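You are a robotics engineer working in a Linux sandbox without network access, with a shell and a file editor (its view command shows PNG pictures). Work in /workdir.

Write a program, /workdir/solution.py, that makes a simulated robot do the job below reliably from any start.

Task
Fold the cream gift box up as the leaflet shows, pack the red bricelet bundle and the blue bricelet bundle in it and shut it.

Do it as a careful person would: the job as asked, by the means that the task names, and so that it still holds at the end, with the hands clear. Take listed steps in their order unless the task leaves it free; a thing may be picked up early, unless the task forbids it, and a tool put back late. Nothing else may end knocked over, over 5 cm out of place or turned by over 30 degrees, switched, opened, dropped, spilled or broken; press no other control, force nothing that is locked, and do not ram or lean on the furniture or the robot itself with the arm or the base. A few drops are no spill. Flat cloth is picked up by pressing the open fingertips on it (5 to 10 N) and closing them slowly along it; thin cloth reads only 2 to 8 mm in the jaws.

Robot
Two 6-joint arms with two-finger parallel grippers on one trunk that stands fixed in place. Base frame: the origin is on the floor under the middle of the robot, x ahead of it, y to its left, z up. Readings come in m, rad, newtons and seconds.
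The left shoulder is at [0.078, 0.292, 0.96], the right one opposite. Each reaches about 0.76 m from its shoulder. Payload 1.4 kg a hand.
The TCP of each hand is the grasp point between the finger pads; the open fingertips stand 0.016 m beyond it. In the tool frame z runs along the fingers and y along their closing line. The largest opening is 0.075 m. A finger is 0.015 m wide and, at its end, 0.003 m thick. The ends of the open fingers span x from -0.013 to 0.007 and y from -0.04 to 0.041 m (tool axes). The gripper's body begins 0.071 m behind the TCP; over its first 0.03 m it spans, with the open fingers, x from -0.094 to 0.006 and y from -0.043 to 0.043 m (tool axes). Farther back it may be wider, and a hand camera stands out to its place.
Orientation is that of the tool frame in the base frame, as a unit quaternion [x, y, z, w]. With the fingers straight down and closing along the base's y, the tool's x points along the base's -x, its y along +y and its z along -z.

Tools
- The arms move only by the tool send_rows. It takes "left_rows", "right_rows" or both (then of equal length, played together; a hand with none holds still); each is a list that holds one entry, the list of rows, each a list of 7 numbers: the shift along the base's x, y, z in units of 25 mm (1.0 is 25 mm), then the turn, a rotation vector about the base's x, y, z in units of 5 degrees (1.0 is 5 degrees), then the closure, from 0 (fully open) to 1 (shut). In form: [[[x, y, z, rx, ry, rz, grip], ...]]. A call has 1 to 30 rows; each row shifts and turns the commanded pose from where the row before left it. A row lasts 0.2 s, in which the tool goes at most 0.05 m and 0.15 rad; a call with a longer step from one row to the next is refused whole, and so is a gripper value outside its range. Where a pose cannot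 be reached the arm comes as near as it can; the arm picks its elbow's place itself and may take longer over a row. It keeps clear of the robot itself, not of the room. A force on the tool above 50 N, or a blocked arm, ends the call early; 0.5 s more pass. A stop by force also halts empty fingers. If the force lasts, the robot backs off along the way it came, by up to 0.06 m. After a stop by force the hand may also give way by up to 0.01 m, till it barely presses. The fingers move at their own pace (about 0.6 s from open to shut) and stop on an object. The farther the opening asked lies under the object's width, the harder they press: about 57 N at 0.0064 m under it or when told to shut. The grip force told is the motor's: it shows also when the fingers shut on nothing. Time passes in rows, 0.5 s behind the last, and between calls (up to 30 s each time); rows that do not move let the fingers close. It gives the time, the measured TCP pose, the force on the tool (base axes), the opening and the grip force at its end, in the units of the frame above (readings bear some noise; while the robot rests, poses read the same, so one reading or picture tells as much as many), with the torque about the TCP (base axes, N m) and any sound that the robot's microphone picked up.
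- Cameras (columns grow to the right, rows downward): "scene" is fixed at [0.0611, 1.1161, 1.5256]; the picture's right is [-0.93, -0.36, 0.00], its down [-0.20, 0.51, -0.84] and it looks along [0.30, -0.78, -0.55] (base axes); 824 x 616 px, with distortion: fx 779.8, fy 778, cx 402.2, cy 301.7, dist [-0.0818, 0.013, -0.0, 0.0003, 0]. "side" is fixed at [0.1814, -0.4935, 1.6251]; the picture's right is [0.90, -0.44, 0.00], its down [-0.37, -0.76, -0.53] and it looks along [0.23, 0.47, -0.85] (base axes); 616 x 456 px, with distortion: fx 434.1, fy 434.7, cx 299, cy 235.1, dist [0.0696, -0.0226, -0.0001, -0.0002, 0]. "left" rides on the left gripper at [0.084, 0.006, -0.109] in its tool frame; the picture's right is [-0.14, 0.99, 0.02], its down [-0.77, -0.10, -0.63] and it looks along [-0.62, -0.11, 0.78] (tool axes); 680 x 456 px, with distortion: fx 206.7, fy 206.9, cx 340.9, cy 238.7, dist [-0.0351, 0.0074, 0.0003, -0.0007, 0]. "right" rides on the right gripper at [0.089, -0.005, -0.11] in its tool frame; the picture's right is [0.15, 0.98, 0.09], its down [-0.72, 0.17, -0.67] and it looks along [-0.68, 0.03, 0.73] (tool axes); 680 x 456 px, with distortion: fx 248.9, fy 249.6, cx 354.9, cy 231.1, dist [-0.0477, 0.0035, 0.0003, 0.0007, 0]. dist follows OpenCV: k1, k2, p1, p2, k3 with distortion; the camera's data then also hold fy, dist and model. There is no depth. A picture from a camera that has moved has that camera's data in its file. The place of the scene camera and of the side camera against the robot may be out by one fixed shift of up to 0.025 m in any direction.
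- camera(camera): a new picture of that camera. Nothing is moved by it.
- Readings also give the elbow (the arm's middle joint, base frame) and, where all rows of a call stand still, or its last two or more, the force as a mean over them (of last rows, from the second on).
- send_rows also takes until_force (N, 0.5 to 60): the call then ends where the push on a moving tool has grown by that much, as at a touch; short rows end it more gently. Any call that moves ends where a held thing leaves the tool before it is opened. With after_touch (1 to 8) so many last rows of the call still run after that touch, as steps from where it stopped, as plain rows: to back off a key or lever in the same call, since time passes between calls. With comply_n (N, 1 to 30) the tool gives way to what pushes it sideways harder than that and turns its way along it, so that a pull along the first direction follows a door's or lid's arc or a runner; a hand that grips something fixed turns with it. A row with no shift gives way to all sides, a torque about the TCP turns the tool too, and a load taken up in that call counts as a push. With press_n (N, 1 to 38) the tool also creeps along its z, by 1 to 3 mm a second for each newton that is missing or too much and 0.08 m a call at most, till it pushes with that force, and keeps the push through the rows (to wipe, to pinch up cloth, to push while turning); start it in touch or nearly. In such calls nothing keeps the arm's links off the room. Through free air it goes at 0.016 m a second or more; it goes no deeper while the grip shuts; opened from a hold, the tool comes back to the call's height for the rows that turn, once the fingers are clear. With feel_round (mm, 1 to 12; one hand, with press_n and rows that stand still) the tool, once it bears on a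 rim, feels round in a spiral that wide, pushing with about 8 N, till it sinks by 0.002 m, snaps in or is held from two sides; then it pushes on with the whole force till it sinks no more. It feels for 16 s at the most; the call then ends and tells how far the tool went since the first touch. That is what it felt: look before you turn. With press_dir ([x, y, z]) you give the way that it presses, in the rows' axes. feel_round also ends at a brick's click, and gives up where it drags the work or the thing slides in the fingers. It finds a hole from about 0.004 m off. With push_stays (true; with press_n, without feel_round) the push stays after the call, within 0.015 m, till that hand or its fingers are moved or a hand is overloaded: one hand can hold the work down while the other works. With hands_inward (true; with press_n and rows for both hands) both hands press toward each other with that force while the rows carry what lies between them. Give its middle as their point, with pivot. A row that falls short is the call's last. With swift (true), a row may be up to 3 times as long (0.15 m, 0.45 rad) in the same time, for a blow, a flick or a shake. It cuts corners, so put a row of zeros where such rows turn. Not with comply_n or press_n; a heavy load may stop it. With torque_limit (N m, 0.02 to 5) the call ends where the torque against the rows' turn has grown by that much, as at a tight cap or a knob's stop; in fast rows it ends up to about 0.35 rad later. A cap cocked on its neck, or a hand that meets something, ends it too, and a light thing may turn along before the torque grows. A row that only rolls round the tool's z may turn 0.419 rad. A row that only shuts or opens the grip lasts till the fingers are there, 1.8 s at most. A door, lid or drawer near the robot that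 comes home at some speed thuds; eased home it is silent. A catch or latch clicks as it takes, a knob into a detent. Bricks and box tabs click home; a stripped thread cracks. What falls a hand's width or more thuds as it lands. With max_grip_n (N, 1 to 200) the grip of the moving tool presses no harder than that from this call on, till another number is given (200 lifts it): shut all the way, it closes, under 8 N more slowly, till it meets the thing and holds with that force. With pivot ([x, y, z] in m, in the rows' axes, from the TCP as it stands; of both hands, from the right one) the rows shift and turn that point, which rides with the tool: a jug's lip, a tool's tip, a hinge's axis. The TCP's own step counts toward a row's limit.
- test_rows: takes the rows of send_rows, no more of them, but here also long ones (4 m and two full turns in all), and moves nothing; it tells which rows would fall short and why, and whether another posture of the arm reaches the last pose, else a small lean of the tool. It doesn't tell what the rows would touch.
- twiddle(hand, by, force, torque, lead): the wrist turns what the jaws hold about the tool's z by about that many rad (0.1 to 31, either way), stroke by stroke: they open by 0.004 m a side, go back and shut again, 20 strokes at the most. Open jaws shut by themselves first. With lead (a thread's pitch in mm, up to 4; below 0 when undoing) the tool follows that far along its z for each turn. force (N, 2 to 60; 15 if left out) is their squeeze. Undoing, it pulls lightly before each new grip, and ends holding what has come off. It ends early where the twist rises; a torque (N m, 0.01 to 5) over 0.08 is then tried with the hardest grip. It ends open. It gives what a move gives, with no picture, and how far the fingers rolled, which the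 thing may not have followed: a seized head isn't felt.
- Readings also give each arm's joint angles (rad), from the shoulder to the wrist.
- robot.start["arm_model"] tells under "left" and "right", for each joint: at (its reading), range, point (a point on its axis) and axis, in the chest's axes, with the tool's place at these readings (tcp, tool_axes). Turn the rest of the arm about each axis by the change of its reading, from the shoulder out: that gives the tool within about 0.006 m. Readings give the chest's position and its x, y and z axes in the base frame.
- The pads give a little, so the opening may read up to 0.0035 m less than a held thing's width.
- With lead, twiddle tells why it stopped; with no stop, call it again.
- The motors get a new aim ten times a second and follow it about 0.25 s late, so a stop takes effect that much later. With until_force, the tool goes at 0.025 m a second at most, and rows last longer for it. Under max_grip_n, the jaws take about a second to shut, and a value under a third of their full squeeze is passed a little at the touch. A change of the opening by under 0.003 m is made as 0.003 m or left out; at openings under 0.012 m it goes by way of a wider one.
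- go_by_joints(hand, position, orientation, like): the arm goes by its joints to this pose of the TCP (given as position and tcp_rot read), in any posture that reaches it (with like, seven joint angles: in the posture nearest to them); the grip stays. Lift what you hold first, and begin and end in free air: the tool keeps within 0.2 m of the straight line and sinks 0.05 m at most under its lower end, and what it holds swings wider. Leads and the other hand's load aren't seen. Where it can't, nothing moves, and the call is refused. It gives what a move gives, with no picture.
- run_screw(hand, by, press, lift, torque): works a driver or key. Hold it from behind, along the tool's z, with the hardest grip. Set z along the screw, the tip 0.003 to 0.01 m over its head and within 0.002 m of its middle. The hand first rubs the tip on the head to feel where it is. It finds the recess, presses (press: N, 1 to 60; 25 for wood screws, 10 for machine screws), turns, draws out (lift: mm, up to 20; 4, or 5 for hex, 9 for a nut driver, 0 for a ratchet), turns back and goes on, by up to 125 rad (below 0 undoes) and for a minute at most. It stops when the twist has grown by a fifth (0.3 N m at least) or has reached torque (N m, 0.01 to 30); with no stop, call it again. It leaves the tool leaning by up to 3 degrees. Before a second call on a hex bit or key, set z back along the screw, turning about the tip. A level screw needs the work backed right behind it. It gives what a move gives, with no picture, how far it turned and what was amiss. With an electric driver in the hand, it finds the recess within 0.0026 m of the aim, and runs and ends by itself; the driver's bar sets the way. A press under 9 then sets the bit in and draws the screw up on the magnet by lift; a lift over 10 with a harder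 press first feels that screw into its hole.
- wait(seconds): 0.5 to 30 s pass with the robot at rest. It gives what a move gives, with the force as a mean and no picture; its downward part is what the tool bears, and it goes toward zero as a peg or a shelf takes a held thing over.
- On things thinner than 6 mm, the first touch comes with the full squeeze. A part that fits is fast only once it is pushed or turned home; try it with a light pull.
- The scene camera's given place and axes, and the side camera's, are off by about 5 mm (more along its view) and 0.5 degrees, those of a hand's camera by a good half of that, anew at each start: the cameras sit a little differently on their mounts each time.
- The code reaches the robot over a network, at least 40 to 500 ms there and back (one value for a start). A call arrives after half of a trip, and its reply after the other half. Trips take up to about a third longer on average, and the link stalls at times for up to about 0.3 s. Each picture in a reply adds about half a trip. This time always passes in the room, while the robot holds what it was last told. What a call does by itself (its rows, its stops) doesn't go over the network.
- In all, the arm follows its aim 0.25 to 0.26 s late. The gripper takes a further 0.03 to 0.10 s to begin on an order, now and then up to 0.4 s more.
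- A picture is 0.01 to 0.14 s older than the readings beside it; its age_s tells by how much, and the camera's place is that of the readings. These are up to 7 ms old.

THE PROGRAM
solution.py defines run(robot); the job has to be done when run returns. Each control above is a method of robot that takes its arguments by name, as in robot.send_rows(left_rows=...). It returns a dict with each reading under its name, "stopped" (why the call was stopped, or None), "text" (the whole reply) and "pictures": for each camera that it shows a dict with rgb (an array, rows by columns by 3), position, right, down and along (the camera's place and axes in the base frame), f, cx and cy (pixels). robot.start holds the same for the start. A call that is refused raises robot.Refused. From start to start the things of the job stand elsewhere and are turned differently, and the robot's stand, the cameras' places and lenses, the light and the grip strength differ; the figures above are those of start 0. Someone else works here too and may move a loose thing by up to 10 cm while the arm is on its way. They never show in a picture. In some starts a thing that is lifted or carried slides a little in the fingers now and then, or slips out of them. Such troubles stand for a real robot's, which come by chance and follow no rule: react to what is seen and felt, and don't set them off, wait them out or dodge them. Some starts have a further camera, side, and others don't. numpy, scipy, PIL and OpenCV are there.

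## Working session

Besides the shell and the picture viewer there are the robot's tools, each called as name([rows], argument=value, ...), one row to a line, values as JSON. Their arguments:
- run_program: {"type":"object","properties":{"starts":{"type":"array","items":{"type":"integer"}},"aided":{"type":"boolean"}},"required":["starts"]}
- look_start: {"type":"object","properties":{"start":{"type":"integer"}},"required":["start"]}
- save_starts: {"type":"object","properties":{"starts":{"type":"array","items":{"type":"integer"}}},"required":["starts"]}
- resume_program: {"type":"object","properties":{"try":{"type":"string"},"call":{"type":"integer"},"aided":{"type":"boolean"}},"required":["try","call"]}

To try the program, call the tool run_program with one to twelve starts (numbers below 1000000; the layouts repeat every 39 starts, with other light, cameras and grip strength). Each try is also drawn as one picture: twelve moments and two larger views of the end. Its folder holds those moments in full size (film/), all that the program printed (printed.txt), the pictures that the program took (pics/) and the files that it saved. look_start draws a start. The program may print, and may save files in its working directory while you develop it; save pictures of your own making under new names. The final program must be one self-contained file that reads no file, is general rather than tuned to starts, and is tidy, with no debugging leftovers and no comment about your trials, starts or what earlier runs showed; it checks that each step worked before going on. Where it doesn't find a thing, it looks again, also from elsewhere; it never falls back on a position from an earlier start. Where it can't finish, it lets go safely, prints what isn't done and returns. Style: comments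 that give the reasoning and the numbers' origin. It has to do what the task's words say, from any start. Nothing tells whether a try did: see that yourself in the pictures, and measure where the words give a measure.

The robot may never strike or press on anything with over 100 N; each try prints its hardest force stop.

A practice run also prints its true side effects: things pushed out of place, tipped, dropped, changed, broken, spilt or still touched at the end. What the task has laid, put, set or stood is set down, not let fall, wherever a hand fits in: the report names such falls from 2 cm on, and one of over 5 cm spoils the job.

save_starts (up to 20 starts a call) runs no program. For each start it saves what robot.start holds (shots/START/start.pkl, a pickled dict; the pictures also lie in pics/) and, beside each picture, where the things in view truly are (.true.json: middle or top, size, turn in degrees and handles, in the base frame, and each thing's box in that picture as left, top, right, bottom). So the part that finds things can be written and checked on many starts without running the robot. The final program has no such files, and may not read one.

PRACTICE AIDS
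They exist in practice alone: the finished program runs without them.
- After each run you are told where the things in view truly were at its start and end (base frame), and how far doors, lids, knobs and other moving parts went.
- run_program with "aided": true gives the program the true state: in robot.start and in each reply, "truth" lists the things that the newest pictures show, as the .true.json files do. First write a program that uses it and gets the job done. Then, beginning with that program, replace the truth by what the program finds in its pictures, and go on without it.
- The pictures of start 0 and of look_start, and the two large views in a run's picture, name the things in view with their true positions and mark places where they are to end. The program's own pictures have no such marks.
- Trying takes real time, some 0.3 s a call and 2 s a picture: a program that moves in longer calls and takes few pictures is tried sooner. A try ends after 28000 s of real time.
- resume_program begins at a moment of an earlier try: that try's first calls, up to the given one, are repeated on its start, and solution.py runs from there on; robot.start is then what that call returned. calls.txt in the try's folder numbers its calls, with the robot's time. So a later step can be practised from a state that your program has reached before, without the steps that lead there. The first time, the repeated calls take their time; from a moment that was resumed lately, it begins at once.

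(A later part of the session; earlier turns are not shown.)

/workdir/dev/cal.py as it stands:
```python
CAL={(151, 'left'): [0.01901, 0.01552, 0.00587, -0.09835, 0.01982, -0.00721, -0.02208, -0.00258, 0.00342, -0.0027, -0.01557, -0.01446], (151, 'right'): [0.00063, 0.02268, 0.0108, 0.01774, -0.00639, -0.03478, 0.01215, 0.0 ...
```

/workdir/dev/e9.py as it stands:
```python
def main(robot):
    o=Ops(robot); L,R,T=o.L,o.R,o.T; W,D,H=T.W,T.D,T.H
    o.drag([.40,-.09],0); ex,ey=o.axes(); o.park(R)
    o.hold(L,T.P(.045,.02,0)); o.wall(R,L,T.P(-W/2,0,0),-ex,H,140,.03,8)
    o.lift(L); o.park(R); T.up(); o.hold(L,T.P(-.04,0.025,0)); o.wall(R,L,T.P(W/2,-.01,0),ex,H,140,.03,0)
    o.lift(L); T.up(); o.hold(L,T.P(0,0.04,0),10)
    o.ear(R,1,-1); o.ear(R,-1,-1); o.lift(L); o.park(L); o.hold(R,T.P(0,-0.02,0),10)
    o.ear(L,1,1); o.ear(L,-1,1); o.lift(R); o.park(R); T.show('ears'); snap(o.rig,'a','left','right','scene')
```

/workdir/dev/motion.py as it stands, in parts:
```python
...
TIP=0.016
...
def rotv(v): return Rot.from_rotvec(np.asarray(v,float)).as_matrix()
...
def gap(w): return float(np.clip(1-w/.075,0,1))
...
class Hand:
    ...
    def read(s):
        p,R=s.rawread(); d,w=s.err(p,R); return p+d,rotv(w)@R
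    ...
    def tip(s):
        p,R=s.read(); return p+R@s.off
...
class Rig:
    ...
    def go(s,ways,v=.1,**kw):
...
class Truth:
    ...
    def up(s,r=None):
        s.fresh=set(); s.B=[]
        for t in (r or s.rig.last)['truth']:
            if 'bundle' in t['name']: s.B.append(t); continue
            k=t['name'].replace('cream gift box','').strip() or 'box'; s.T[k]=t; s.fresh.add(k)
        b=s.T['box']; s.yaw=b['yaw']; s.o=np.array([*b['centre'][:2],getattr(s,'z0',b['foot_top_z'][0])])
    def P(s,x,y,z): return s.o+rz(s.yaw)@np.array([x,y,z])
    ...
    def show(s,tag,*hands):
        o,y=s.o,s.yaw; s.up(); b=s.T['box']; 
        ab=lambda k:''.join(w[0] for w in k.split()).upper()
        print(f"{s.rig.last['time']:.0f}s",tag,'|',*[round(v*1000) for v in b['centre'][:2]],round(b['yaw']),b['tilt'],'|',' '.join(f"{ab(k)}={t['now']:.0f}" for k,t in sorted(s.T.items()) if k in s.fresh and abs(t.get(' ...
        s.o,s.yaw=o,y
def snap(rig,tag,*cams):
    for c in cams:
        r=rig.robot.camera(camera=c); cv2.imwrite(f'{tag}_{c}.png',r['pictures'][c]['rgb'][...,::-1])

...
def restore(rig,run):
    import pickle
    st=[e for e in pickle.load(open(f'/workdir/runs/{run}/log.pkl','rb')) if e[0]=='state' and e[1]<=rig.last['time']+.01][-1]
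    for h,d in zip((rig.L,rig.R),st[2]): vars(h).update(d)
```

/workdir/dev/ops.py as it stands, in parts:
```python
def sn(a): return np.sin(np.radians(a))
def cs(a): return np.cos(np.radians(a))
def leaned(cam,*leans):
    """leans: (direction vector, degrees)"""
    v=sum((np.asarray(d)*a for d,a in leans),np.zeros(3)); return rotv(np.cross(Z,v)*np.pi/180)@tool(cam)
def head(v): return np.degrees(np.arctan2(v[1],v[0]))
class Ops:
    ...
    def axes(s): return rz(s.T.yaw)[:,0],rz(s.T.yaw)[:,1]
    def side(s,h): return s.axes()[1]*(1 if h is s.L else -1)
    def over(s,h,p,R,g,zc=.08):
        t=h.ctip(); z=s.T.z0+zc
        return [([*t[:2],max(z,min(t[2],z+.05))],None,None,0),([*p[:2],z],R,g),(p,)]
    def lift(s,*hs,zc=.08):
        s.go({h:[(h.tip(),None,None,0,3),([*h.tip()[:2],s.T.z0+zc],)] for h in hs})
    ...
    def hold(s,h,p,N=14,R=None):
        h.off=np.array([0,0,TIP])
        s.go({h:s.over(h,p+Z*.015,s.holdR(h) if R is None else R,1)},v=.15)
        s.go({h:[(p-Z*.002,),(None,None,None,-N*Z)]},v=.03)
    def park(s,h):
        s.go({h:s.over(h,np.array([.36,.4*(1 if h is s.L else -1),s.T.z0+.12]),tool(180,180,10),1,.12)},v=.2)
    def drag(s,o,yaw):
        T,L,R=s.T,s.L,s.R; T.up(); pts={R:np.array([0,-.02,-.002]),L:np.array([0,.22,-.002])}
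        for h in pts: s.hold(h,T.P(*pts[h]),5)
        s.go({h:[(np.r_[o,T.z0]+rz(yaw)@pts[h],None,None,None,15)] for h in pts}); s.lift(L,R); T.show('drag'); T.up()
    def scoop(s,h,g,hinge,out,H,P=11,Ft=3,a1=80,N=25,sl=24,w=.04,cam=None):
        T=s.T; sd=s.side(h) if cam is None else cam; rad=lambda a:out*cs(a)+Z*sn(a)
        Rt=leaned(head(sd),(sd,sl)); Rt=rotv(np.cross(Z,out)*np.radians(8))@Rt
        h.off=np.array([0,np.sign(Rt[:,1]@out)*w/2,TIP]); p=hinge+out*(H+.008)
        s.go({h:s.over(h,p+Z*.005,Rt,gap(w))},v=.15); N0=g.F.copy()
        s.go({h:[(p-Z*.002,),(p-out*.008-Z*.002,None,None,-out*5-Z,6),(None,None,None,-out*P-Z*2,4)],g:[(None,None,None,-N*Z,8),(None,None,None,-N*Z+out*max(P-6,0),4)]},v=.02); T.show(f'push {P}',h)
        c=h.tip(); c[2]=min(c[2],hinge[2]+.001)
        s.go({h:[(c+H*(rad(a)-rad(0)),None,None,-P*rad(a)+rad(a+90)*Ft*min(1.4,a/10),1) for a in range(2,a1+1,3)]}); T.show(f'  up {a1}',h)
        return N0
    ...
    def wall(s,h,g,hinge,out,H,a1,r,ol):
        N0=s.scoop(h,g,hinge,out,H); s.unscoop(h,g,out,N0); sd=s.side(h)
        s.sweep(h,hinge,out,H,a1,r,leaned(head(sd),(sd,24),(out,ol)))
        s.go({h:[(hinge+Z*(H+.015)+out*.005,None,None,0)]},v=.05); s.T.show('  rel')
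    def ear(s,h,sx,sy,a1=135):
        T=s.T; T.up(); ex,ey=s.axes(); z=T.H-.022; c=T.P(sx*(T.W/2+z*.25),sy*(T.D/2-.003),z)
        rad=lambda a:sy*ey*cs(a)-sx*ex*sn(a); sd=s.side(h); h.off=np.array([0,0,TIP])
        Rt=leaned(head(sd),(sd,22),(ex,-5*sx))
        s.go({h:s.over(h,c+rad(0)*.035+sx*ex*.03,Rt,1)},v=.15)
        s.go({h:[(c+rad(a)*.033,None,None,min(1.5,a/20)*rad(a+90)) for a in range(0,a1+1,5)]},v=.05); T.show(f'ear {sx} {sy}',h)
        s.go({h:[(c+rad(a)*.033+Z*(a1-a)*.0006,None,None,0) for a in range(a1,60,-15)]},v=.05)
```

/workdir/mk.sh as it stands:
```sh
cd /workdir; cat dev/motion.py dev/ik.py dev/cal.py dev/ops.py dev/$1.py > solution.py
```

run_program(starts=[9], aided=true)

```text
start 9: the program ran to its end; ended at 61 s after 20 calls; force stops 0; side effects: gift box is still touched; picture: runs/027_start9/film.png
truly, at the start (base frame, m): cream gift box middle [0.405, -0.016, 0.738], turned 6.0 degrees; bricelet bundle middle [0.553, -0.382, 0.749], turned -113.0 degrees; cream gift box inside top [0.405, -0.015, 0.739], turned 6.0 degrees; bricelet bundle middle [0.401, 0.48, 0.749], turned -152.0 degrees; cream gift box lid middle [0.384, 0.196, 0.738], turned to 0.0 degrees (shut 90.0, open 0.0); cream gift box left lid wing middle [0.293, 0.191, 0.738], turned to 0.0 degrees (shut 90.0, open 0.0); cream gift box back wall middle [0.394, 0.093, 0.738], turned to -0.0 degrees (shut 90.0, open 0.0); cream gift box left back ear middle [0.294, 0.082, 0.738], turned to 0.0 degrees (shut 90.0, open 0.0); cream gift box lid flap middle [0.375, 0.296, 0.738], turned to 0.0 degrees (shut 90.0, open 0.0); cream gift box right lid wing middle [0.475, 0.209, 0.738], turned to 0.0 degrees (shut 90.0, open 0.0); cream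 gift box right back ear middle [0.495, 0.102, 0.738], turned to 0.0 degrees (shut 90.0, open 0.0); cream gift box left side middle [0.304, -0.026, 0.738], turned to -0.0 degrees (shut 90.0, open 0.0); cream gift box right side middle [0.506, -0.007, 0.738], turned to -0.0 degrees (shut 90.0, open 0.0); cream gift box front wall middle [0.416, -0.125, 0.738], turned to -0.0 degrees (shut 90.0, open 0.0); cream gift box left front ear middle [0.315, -0.134, 0.738], turned to -0.0 degrees (shut 90.0, open 0.0); cream gift box inner wall middle [0.421, -0.182, 0.738], turned to -0.0 degrees (shut 90.0, open 0.0)
truly, at the end (base frame, m): cream gift box middle [0.434, -0.081, 0.738], turned 7.0 degrees; bricelet bundle middle [0.553, -0.382, 0.749], turned -113.0 degrees; cream gift box inside top [0.434, -0.079, 0.739], turned 7.0 degrees; bricelet bundle middle [0.401, 0.48, 0.749], turned -152.0 degrees; cream gift box left side middle [0.335, -0.092, 0.748], turned to 24.0 degrees (shut 90.0, open 0.0); cream gift box back wall middle [0.421, 0.028, 0.738], turned to 0.0 degrees (shut 90.0, open 0.0); cream gift box left back ear middle [0.323, 0.016, 0.748], turned to 0.0 degrees (shut 90.0, open 0.0); cream gift box right side middle [0.535, -0.069, 0.738], turned to 0.0 degrees (shut 90.0, open 0.0); cream gift box front wall middle [0.446, -0.19, 0.738], turned to 0.0 degrees (shut 90.0, open 0.0); cream gift box left front ear middle [0.348, -0.199, 0.748], turned to 0.0 degrees (shut 90.0, open 0.0); cream gift box right back ear middle [0.522, 0.039, 0.738], turned to 0.1 degrees (shut 90.0, open 0.0); cream gift box lid middle [0.409, 0.132, 0.738], turned to -0.0 degrees (shut 90.0, open 0.0); cream gift box wall top middle [0.45, -0.218, 0.738], turned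 to 0.0 degrees (shut 90.0, open 0.0); cream gift box left lid wing middle [0.318, 0.124, 0.738], turned to 0.0 degrees (shut 90.0, open 0.0); cream gift box right front ear middle [0.547, -0.176, 0.738], turned to 0.0 degrees (shut 90.0, open 0.0); cream gift box inner wall middle [0.453, -0.246, 0.738], turned to -0.0 degrees (shut 90.0, open 0.0)
truly, parts that move: cream gift box lid turns from 90 (shut) to 0 (open) degrees: 0 at the start, 0 to 0 on the way, -0 at the end; cream gift box left lid wing turns from 90 (shut) to 0 (open) degrees: 0 at the start, 0 to 0.1 on the way, 0 at the end; cream gift box back wall turns from 90 (shut) to 0 (open) degrees: -0 at the start, -0 to -0 on the way, 0 at the end; cream gift box left back ear turns from 90 (shut) to 0 (open) degrees: 0 at the start, 0 to 0 on the way, 0 at the end; cream gift box lid flap turns from 90 (shut) to 0 (open) degrees: 0 at the start, 0 to 0 on the way, 0 at the end; cream gift box right lid wing turns from 90 (shut) to 0 (open) degrees: 0 at the start, 0 to 0.1 on the way, 0.1 at the end; cream gift box right back ear turns from 90 (shut) to 0 (open) degrees: 0 at the start, 0 to 0.1 on the way, 0.1 at the end; cream gift box left side turns from 90 (shut) to 0 (open) degrees: -0 at the start, -0 to 49.1 on the way, 24 at the end
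18s drag | 405 -79 0 0 |  |
33s push 11 | 406 -79 0 0 |  | r -122,-4,2 F-14,-5,12 w41/4
39s   up 80 | 409 -80 2 0 | LS=49 | r -106,-4,39 F-11,1,5 w40/4
48s   sweep 140 | 433 -80 7 0 | LS=15 | r -126,4,6 F-11,1,5 w0/45
50s   rel | 433 -80 7 0 | LS=24 |
LIMIT right 3 [ 0.547 -0.09   0.843]
```

```bash
cd /workdir && python3 - <<'E'
s=open('dev/ops.py').read()
a=s.index("    def scoop("); b=s.index("    def ear(")
s=s[:a]+'''    def wall(s,h,g,hinge,out,H,a1,P=11,Ft=4,N=24,sl=24,w=.04,cam=None,press=0):
        T=s.T; sd=s.side(h) if cam is None else cam; rad=lambda a:out*cs(a)+Z*sn(a)
        Rt=leaned(head(sd),(sd,sl)); Rt=rotv(np.cross(Z,out)*np.radians(8))@Rt
        h.off=np.array([0,np.sign(Rt[:,1]@out)*w/2,TIP]); p=hinge+out*(H+.008)
        s.go({h:s.over(h,p+Z*.005,Rt,gap(w),.06)},v=.15); N0=g.F.copy()
        s.go({h:[(p-Z*.002,),(p-out*.008-Z*.001,None,None,-out*5,6),(None,None,None,-out*P-Z,4)],g:[(None,None,None,-N*Z,8),(None,None,None,-N*Z+out*max(P-6,0),4)]},v=.02); T.show(f'push {P}',h)
        c=h.tip(); c[2]=hinge[2]+.001; c=c-out*H
        s.go({h:[(c+H*rad(a),None,None,-(P-max(0,a-25)*.08)*rad(a)+rad(a+90)*Ft*min(1.3,a/10),1) for a in range(2,54,3)]}); T.show(f'  up',h)
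        d=.28*H; low=lambda a:c+H*rad(a)-d*rad(82)
        s.go({h:[(h.tip(),None,None,0),(h.tip()+out*.006+Z*.004,),(c+(H+.012)*rad(30),),(c+(H+.01)*out+Z*.003,)],g:[(None,None,None,-N*Z,7)]}); T.show(f'  rel',h)
        s.go({h:[(low(20),None,None,-out*5+Z,5)]+[(low(a),None,None,-5*cs(a)*rad(a)+Ft*rad(a+90),1) for a in range(22,83,5)]+[(c+(H-d-.003)*rad(a),None,None,Ft*rad(a+90),1) for a in range(85,a1+1,5)]+[(None,None,None,(Ft+press)*rad(a1+90))]}); T.show(f'  sweep {a1}',h)
        s.go({h:[(h.tip(),None,None,0),(c+rad(125)*(H-d),),(c+rad(95)*(H-d),),(c+rad(80)*(H+.015),)],g:[(None,None,None,N0,5)]},v=.05); T.show('  rel')
'''+s[b:]
open('dev/ops.py','w').write(s)
s=open('dev/e9.py').read()
s=s.replace("140,.03,8)","145)").replace("140,.03,0)","145)").replace("[.40,-.09]","[.39,-.10]")
open('dev/e9.py','w').write(s)
E
sh mk.sh e9
```

```text
(no output)
```

run_program(starts=[9], aided=true)

```text
start 9: the program ran to its end; ended at 160 s after 55 calls; force stops 0; side effects: none; picture: runs/028_start9/film.png
truly, at the start (base frame, m): cream gift box middle [0.405, -0.016, 0.738], turned 6.0 degrees; bricelet bundle middle [0.553, -0.382, 0.749], turned -113.0 degrees; cream gift box inside top [0.405, -0.015, 0.739], turned 6.0 degrees; bricelet bundle middle [0.401, 0.48, 0.749], turned -152.0 degrees; cream gift box lid middle [0.384, 0.196, 0.738], turned to 0.0 degrees (shut 90.0, open 0.0); cream gift box left lid wing middle [0.293, 0.191, 0.738], turned to 0.0 degrees (shut 90.0, open 0.0); cream gift box back wall middle [0.394, 0.093, 0.738], turned to -0.0 degrees (shut 90.0, open 0.0); cream gift box left back ear middle [0.294, 0.082, 0.738], turned to 0.0 degrees (shut 90.0, open 0.0); cream gift box lid flap middle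 [0.375, 0.296, 0.738], turned to 0.0 degrees (shut 90.0, open 0.0); cream gift box right lid wing middle [0.475, 0.209, 0.738], turned to 0.0 degrees (shut 90.0, open 0.0); cream gift box right back ear middle [0.495, 0.102, 0.738], turned to 0.0 degrees (shut 90.0, open 0.0); cream gift box left side middle [0.304, -0.026, 0.738], turned to -0.0 degrees (shut 90.0, open 0.0); cream gift box right side middle [0.506, -0.007, 0.738], turned to -0.0 degrees (shut 90.0, open 0.0); cream gift box front wall middle [0.416, -0.125, 0.738], turned to -0.0 degrees (shut 90.0, open 0.0); cream gift box left front ear middle [0.315, -0.134, 0.738], turned to -0.0 degrees (shut 90.0, open 0.0); cream gift box inner wall middle [0.421, -0.182, 0.738], turned to -0.0 degrees (shut 90.0, open 0.0)
truly, at the end (base frame, m): cream gift box middle [0.407, -0.093, 0.738], turned 3.0 degrees; bricelet bundle middle [0.553, -0.382, 0.749], turned -113.0 degrees; cream gift box inside top [0.407, -0.091, 0.739], turned 3.0 degrees; bricelet bundle middle [0.401, 0.48, 0.749], turned -152.0 degrees; cream gift box left back ear middle [0.319, 0.011, 0.762], turned to 1.0 degrees (shut 90.0, open 0.0); cream gift box back wall middle [0.401, 0.016, 0.738], turned to 0.0 degrees (shut 90.0, open 0.0); cream gift box left side middle [0.325, -0.098, 0.762], turned to 74.0 degrees (shut 90.0, open 0.0); cream gift box right back ear middle [0.462, -0.002, 0.772], turned to 76.2 degrees (shut 90.0, open 0.0); cream gift box left lid wing middle [0.304, 0.119, 0.738], turned to 0.0 degrees (shut 90.0, open 0.0); cream gift box lid middle [0.395, 0.121, 0.738], turned to -0.0 degrees (shut 90.0, open 0.0); cream gift box right side middle [0.493, -0.088, 0.761], turned to 68.0 degrees (shut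 90.0, open 0.0); cream gift box right lid wing middle [0.486, 0.129, 0.738], turned to 0.0 degrees (shut 90.0, open 0.0); cream gift box inner wall middle [0.417, -0.259, 0.739], turned to 0.0 degrees (shut 90.0, open 0.0); cream gift box left front ear middle [0.331, -0.205, 0.762], turned to 0.4 degrees (shut 90.0, open 0.0); cream gift box right front ear middle [0.473, -0.178, 0.771], turned to 73.5 degrees (shut 90.0, open 0.0); cream gift box wall top middle [0.415, -0.231, 0.738], turned to 1.1 degrees (shut 90.0, open 0.0)
truly, parts that move: cream gift box lid turns from 90 (shut) to 0 (open) degrees: 0 at the start, 0 to 0.5 on the way, -0 at the end; cream gift box left lid wing turns from 90 (shut) to 0 (open) degrees: 0 at the start, 0 to 0 on the way, 0 at the end; cream gift box back wall turns from 90 (shut) to 0 (open) degrees: -0 at the start, -0.7 to -0 on the way, 0 at the end; cream gift box left back ear turns from 90 (shut) to 0 (open) degrees: 0 at the start, -7.7 to 12.2 on the way, 1 at the end; cream gift box lid flap turns from 90 (shut) to 0 (open) degrees: 0 at the start, 0 to 0 on the way, 0 at the end; cream gift box right lid wing turns from 90 (shut) to 0 (open) degrees: 0 at the start, 0 to 0 on the way, 0 at the end; cream gift box right back ear turns from 90 (shut) to 0 (open) degrees: 0 at the start, -1.4 to 147.4 on the way, 76.2 at the end; cream gift box left side turns from 90 (shut) to 0 (open) degrees: -0 at the start, -0 to 138.5 on the way, 74 at the end
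18s drag | 398 -89 0 0 |  |
33s push 11 | 398 -89 0 0 |  | r -122,-5,3 F-10,-2,10 w41/5
37s   up | 402 -90 1 0 | LS=48 | r -105,-5,41 F-12,0,0 w41/4
40s   rel | 402 -91 1 0 | LS=14 | r -137,-2,4 F1,0,5 w40/0
48s   sweep 145 | 402 -91 1 0 | LBE=-8 LFE=-8 LS=138 | r -47,2,26 F-8,-1,10 w40/2
50s   rel | 402 -91 1 0 | LBE=-1 LFE=-1 LS=74 |
68s push 11 | 403 -92 1 0 | LBE=-1 LFE=-1 LS=74 | r 120,-10,-4 F10,-1,-1 w41/5
73s   up | 402 -92 1 0 | LBE=-1 LFE=-1 LS=74 RS=86 | r 77,-12,47 F8,0,7 w40/1
76s   rel | 402 -92 1 0 | LBE=-1 LFE=-1 LS=74 RS=45 | r 135,-10,10 F-13,-3,2 w40/1
83s   sweep 145 | 402 -93 1 0 | LBE=-1 LFE=-1 LS=74 RBE=-1 RFE=-1 RS=135 | r 49,-11,23 F7,0,3 w40/1
86s   rel | 402 -93 1 0 | LBE=-1 LFE=-1 LS=74 RBE=-1 RFE=-1 RS=74 |
102s ear 1 -1 | 402 -93 1 0 | LBE=-1 LFE=-1 LS=74 RBE=-1 RFE=142 RS=64 | r 68,-58,32 F-4,-2,0 w0/40
114s ear -1 -1 | 403 -93 1 0 | LBE=-1 LS=102 RBE=-1 RFE=75 RS=64 WT=1 | r -78,-60,28 F3,-1,0 w0/40
140s ear 1 1 | 407 -92 3 0 | LBE=-1 LS=74 RBE=147 RFE=74 RS=67 WT=1 | l 65,53,33 F-7,6,0 w0/46
152s ear -1 1 | 407 -93 3 0 | LBE=12 LS=100 RBE=76 RFE=74 RS=68 WT=1 | l -76,90,29 F-4,10,5 w0/45
159s ears | 407 -93 3 0 | LBE=1 LS=74 RBE=76 RFE=74 RS=68 WT=1 |
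```

```bash
cd /workdir && python3 - <<'E'
s=open('dev/ops.py').read()
b=s.index("    def ear(")
s=s[:b]+'''    def ear(s,h,sx,sy,a1=138):
        T=s.T; T.up(); ex,ey=s.axes(); c=lambda z:T.P(sx*(T.W/2+z*.3),sy*(T.D/2-.003),z)
        rad=lambda a:sy*ey*cs(a)-sx*ex*sn(a); sd=s.side(h); h.off=np.array([0,0,TIP])
        def Rt(a): f=np.clip((a-30)/90,0,1); d=sd*cs(35*f)+sx*ex*sn(35*f); return leaned(head(d),(d,15),(-ex,10*(1-f) if sx<0 else 3+10*f))
        pt=lambda a:c(np.interp(a,[60,120],[.014,T.H-.018]))+rad(a)*np.interp(a,[60,120],[.044,.036])
        s.go({h:s.over(h,pt(0)+sx*ex*.032,Rt(0),1)},v=.15)
        s.go({h:[(pt(0),)]+[(pt(a),Rt(a),None,np.interp(a,[0,10,60,120],[0,2.5,2.5,1.5])*rad(a+80),1) for a in range(3,a1+1,5)]},v=.05); T.show(f'ear {sx} {sy}',h)
        s.go({h:[(pt(a)+Z*(a1-a)*.0006,None,None,0) for a in range(a1,60,-15)]},v=.05)
    def front(s):
        T,h,g=s.T,s.R,s.L; T.up(); ex,ey=s.axes(); H=T.H; out=-ey; rad=lambda a:out*cs(a)+Z*sn(a); c=T.P(0,-T.D/2,.0015); Ln=2*H+.005; w=.04
        Rt=leaned(head(-ex),(out,10)); h.off=np.array([0,np.sign(Rt[:,1]@out)*w/2,TIP]); p=c+out*(Ln+.008)
        s.go({h:s.over(h,p+Z*.005,Rt,gap(w))},v=.15)
        s.go({h:[(p-Z*.003,),(p-out*.008-Z*.003,None,None,-out*6-Z,6)]},v=.02); T.show('push',h)
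        s.go({h:[(c+Ln*rad(a),None,None,-6*rad(a)*(1-a/80)+rad(a+90)*min(1.5,a/8),1) for a in range(1,42,2)]}); T.show(f'  up',h)
        s.go({h:[(h.tip(),None,None,0),(c+(Ln+.015)*rad(38),),(c+(Ln+.015)*rad(20),),(c+(Ln+.01)*out+Z*.003,)]}); T.show(f'  rel',h)
'''
open('dev/ops.py','w').write(s)
E
cat > dev/e9.py <<'E'
def main(robot):
    o=Ops(robot); L,R,T=o.L,o.R,o.T; W,D,H=T.W,T.D,T.H
    o.drag([.39,-.10],0); ex,ey=o.axes(); o.park(R)
    o.hold(L,T.P(.045,.02,0)); o.wall(R,L,T.P(-W/2,0,0),-ex,H,145)
    o.lift(L); o.park(R); T.up(); o.hold(L,T.P(-.04,0.025,0)); o.wall(R,L,T.P(W/2,-.01,0),ex,H,145)
    o.lift(L); o.park(L); T.up(); o.hold(R,T.P(0,-0.02,0),14)
    o.ear(L,1,1); o.ear(L,-1,1); o.lift(R); o.park(R); o.hold(L,T.P(0,0.02,0),14,leaned(180,(ey,22)))
    o.ear(R,1,-1); o.ear(R,-1,-1); o.front(); snap(o.rig,'a','left','right','scene')
E
sh mk.sh e9
```

```text
(no output)
```

run_program(starts=[9], aided=true)

```text
start 9: the program ran to its end; ended at 178 s after 58 calls; force stops 0; side effects: gift box is still touched; picture: runs/029_start9/film.png
truly, at the start (base frame, m): cream gift box middle [0.405, -0.016, 0.738], turned 6.0 degrees; bricelet bundle middle [0.553, -0.382, 0.749], turned -113.0 degrees; cream gift box inside top [0.405, -0.015, 0.739], turned 6.0 degrees; bricelet bundle middle [0.401, 0.48, 0.749], turned -152.0 degrees; cream gift box lid middle [0.384, 0.196, 0.738], turned to 0.0 degrees (shut 90.0, open 0.0); cream gift box left lid wing middle [0.293, 0.191, 0.738], turned to 0.0 degrees (shut 90.0, open 0.0); cream gift box back wall middle [0.394, 0.093, 0.738], turned to -0.0 degrees (shut 90.0, open 0.0); cream gift box left back ear middle [0.294, 0.082, 0.738], turned to 0.0 degrees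 (shut 90.0, open 0.0); cream gift box lid flap middle [0.375, 0.296, 0.738], turned to 0.0 degrees (shut 90.0, open 0.0); cream gift box right lid wing middle [0.475, 0.209, 0.738], turned to 0.0 degrees (shut 90.0, open 0.0); cream gift box right back ear middle [0.495, 0.102, 0.738], turned to 0.0 degrees (shut 90.0, open 0.0); cream gift box left side middle [0.304, -0.026, 0.738], turned to -0.0 degrees (shut 90.0, open 0.0); cream gift box right side middle [0.506, -0.007, 0.738], turned to -0.0 degrees (shut 90.0, open 0.0); cream gift box front wall middle [0.416, -0.125, 0.738], turned to -0.0 degrees (shut 90.0, open 0.0); cream gift box left front ear middle [0.315, -0.134, 0.738], turned to -0.0 degrees (shut 90.0, open 0.0); cream gift box inner wall middle [0.421, -0.182, 0.738], turned to -0.0 degrees (shut 90.0, open 0.0)
truly, at the end (base frame, m): cream gift box middle [0.4, -0.093, 0.738], turned 2.0 degrees; bricelet bundle middle [0.553, -0.382, 0.749], turned -113.0 degrees; cream gift box inside top [0.4, -0.092, 0.739], turned 2.0 degrees; bricelet bundle middle [0.401, 0.48, 0.749], turned -152.0 degrees; cream gift box inner wall middle [0.405, -0.26, 0.738], turned to -0.2 degrees (shut 90.0, open 0.0); cream gift box wall top middle [0.404, -0.232, 0.738], turned to -0.3 degrees (shut 90.0, open 0.0); cream gift box front wall middle [0.403, -0.203, 0.738], turned to 0.3 degrees (shut 90.0, open 0.0); cream gift box back wall middle [0.397, 0.016, 0.738], turned to 0.0 degrees (shut 90.0, open 0.0); cream gift box left side middle [0.315, -0.096, 0.762], turned to 68.6 degrees (shut 90.0, open 0.0); cream gift box right side middle [0.486, -0.091, 0.761], turned to 64.9 degrees (shut 90.0, open 0.0); cream gift box left front ear middle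 [0.321, -0.204, 0.763], turned to 7.1 degrees (shut 90.0, open 0.0); cream gift box right front ear middle [0.465, -0.179, 0.772], turned to 74.5 degrees (shut 90.0, open 0.0); cream gift box left back ear middle [0.314, 0.013, 0.762], turned to 5.6 degrees (shut 90.0, open 0.0); cream gift box right back ear middle [0.483, 0.018, 0.761], turned to 1.3 degrees (shut 90.0, open 0.0); cream gift box lid middle [0.393, 0.12, 0.738], turned to -0.0 degrees (shut 90.0, open 0.0); cream gift box left lid wing middle [0.302, 0.121, 0.738], turned to 0.0 degrees (shut 90.0, open 0.0)
truly, parts that move: cream gift box lid turns from 90 (shut) to 0 (open) degrees: 0 at the start, 0 to 1 on the way, -0 at the end; cream gift box left lid wing turns from 90 (shut) to 0 (open) degrees: 0 at the start, 0 to 0 on the way, 0 at the end; cream gift box back wall turns from 90 (shut) to 0 (open) degrees: -0 at the start, -1.3 to 0.2 on the way, 0 at the end; cream gift box left back ear turns from 90 (shut) to 0 (open) degrees: 0 at the start, -7.9 to 16 on the way, 5.6 at the end; cream gift box lid flap turns from 90 (shut) to 0 (open) degrees: 0 at the start, 0 to 0 on the way, 0 at the end; cream gift box right lid wing turns from 90 (shut) to 0 (open) degrees: 0 at the start, 0 to 0 on the way, 0 at the end; cream gift box right back ear turns from 90 (shut) to 0 (open) degrees: 0 at the start, -1.1 to 1.3 on the way, 1.3 at the end; cream gift box left side turns from 90 (shut) to 0 (open) degrees: -0 at the start, -0 to 138.6 on the way, 68.6 at the end
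18s drag | 398 -89 0 0 |  |
33s push 11 | 398 -89 0 0 |  | r -122,-5,3 F-10,-2,10 w41/5
37s   up | 402 -90 1 0 | LS=48 | r -105,-5,41 F-12,0,0 w41/4
40s   rel | 402 -91 1 0 | LS=14 | r -137,-2,4 F1,0,5 w40/0
48s   sweep 145 | 402 -91 1 0 | LBE=-8 LFE=-8 LS=139 | r -47,2,26 F-10,-2,9 w40/2
50s   rel | 402 -91 1 0 | LBE=-1 LFE=-1 LS=74 |
69s push 11 | 402 -91 1 0 | LBE=-1 LFE=-1 LS=74 | r 120,-10,-4 F2,-3,-1 w41/6
73s   up | 402 -92 1 0 | LBE=-1 LFE=-1 LS=74 RS=100 | r 64,-11,47 F9,1,6 w40/0
76s   rel | 402 -92 1 0 | LBE=-1 LFE=-1 LS=74 RBE=-1 RFE=-1 RS=47 | r 132,-9,10 F-9,-1,1 w40/0
84s   sweep 145 | 402 -92 1 0 | LBE=-1 LFE=-1 LS=74 RBE=-1 RFE=-1 RS=135 | r 49,-9,23 F7,0,3 w40/1
86s   rel | 402 -92 1 0 | LBE=-1 LFE=-1 LS=74 RBE=-1 RFE=-1 RS=74 |
110s ear 1 1 | 400 -94 2 0 | FW=1 LBE=-1 LFE=-1 LS=74 RBE=1 RFE=-1 RS=116 | l 73,44,40 F-6,5,0 w0/45
124s ear -1 1 | 400 -94 2 0 | BW=-1 FW=1 LBE=16 LFE=-1 LS=99 L=1 RBE=1 RFE=-1 RS=74 | l -83,90,29 F-3,10,2 w0/45
149s ear 1 -1 | 399 -94 2 0 | LBE=6 LFE=-1 LS=74 RBE=1 RFE=144 RS=65 WT=1 | r 70,-51,36 F-5,-3,0 w0/40
162s ear -1 -1 | 400 -93 2 0 | LBE=6 LFE=7 LS=96 RBE=1 RFE=74 RS=65 WT=1 | r -87,-90,29 F3,-8,3 w0/40
170s push | 400 -93 2 0 | LBE=6 LFE=7 LS=74 RBE=1 RFE=74 RS=65 | r -3,-186,-4 F0,-6,1 w40/2
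175s   up | 400 -93 2 0 | LBE=6 LFE=7 LS=69 RBE=1 RFE=74 RS=65 | r 1,-148,73 F-2,-1,-3 w40/0
177s   rel | 400 -93 2 0 | LBE=6 LFE=7 LS=69 RBE=1 RFE=74 RS=65 | r -1,-200,4 F-1,1,3 w40/0
```

```bash
cd /workdir
python3 - <<'E'
s=open('dev/ops.py').read()
s=s.replace("        T=s.T; T.up(); ex,ey=s.axes(); c=lambda z","        T=s.T; T.up(); g=s.L if h is s.R else s.R; s.hold(g,T.P(sx*(T.W/2-.008),-sy*.045,0),14,leaned(head(s.side(g)),(s.side(g),24)))\n        ex,ey=s.axes(); c=lambda z")
s=s.replace("for a in range(a1,60,-15)]},v=.05)\n","for a in range(a1,60,-15)]+[(c(.08)+sd*.05,)]},v=.05); s.lift(g)\n")
open('dev/ops.py','w').write(s)
E
grep -n " 8[4-7]\.. s" runs/029_start9/calls.txt
cat > dev/e11.py <<'E'
def main(robot):
    o=Ops(robot); L,R,T=o.L,o.R,o.T; W,D,H=T.W,T.D,T.H; restore(o.rig,'029_start9'); ex,ey=o.axes()
    o.lift(L); o.park(L)
    o.ear(L,1,1); o.ear(L,-1,1); o.park(R)
    o.ear(R,-1,-1); o.ear(R,1,-1); o.hold(L,T.P(0,0.04,0),14,leaned(180,(ey,22))); o.front(); snap(o.rig,'a','left','right','scene')
E
sh mk.sh e11
```

```text
27:27 86.2 s send_rows
```

```bash
cd /workdir && ls dev tmp runs
```

```text
dev:
cal.py
e1.py
e10.py
e11.py
e2.py
e3.py
e4.py
e5.py
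e6.py
e7.py
e8.py
e9.py
ik.py
motion.py
ops.py

runs:
003_start0
004_start9
005_start9
006_start10
006_start33
006_start9
007_start10
008_start10
009_start10
010_start10
011_start10
012_start10
013_start10
014_start9
015_start9
016_start9
017_start9
018_start9
019_start9
020_start9
021_start9
022_start9
023_start9
024_start9
025_start9
026_start9
027_start9
028_start9
029_start9

tmp:
a.png
av10.png
av33.png
av9.png
b.png
col.npy
col.py
err.py
err2.py
fit0.py
fr.py
lg.py
lg2.py
lib.py
m.png
mont.py
ov.py
pnp10.pkl
pnp33.pkl
pnp9.pkl
stiff.py
```

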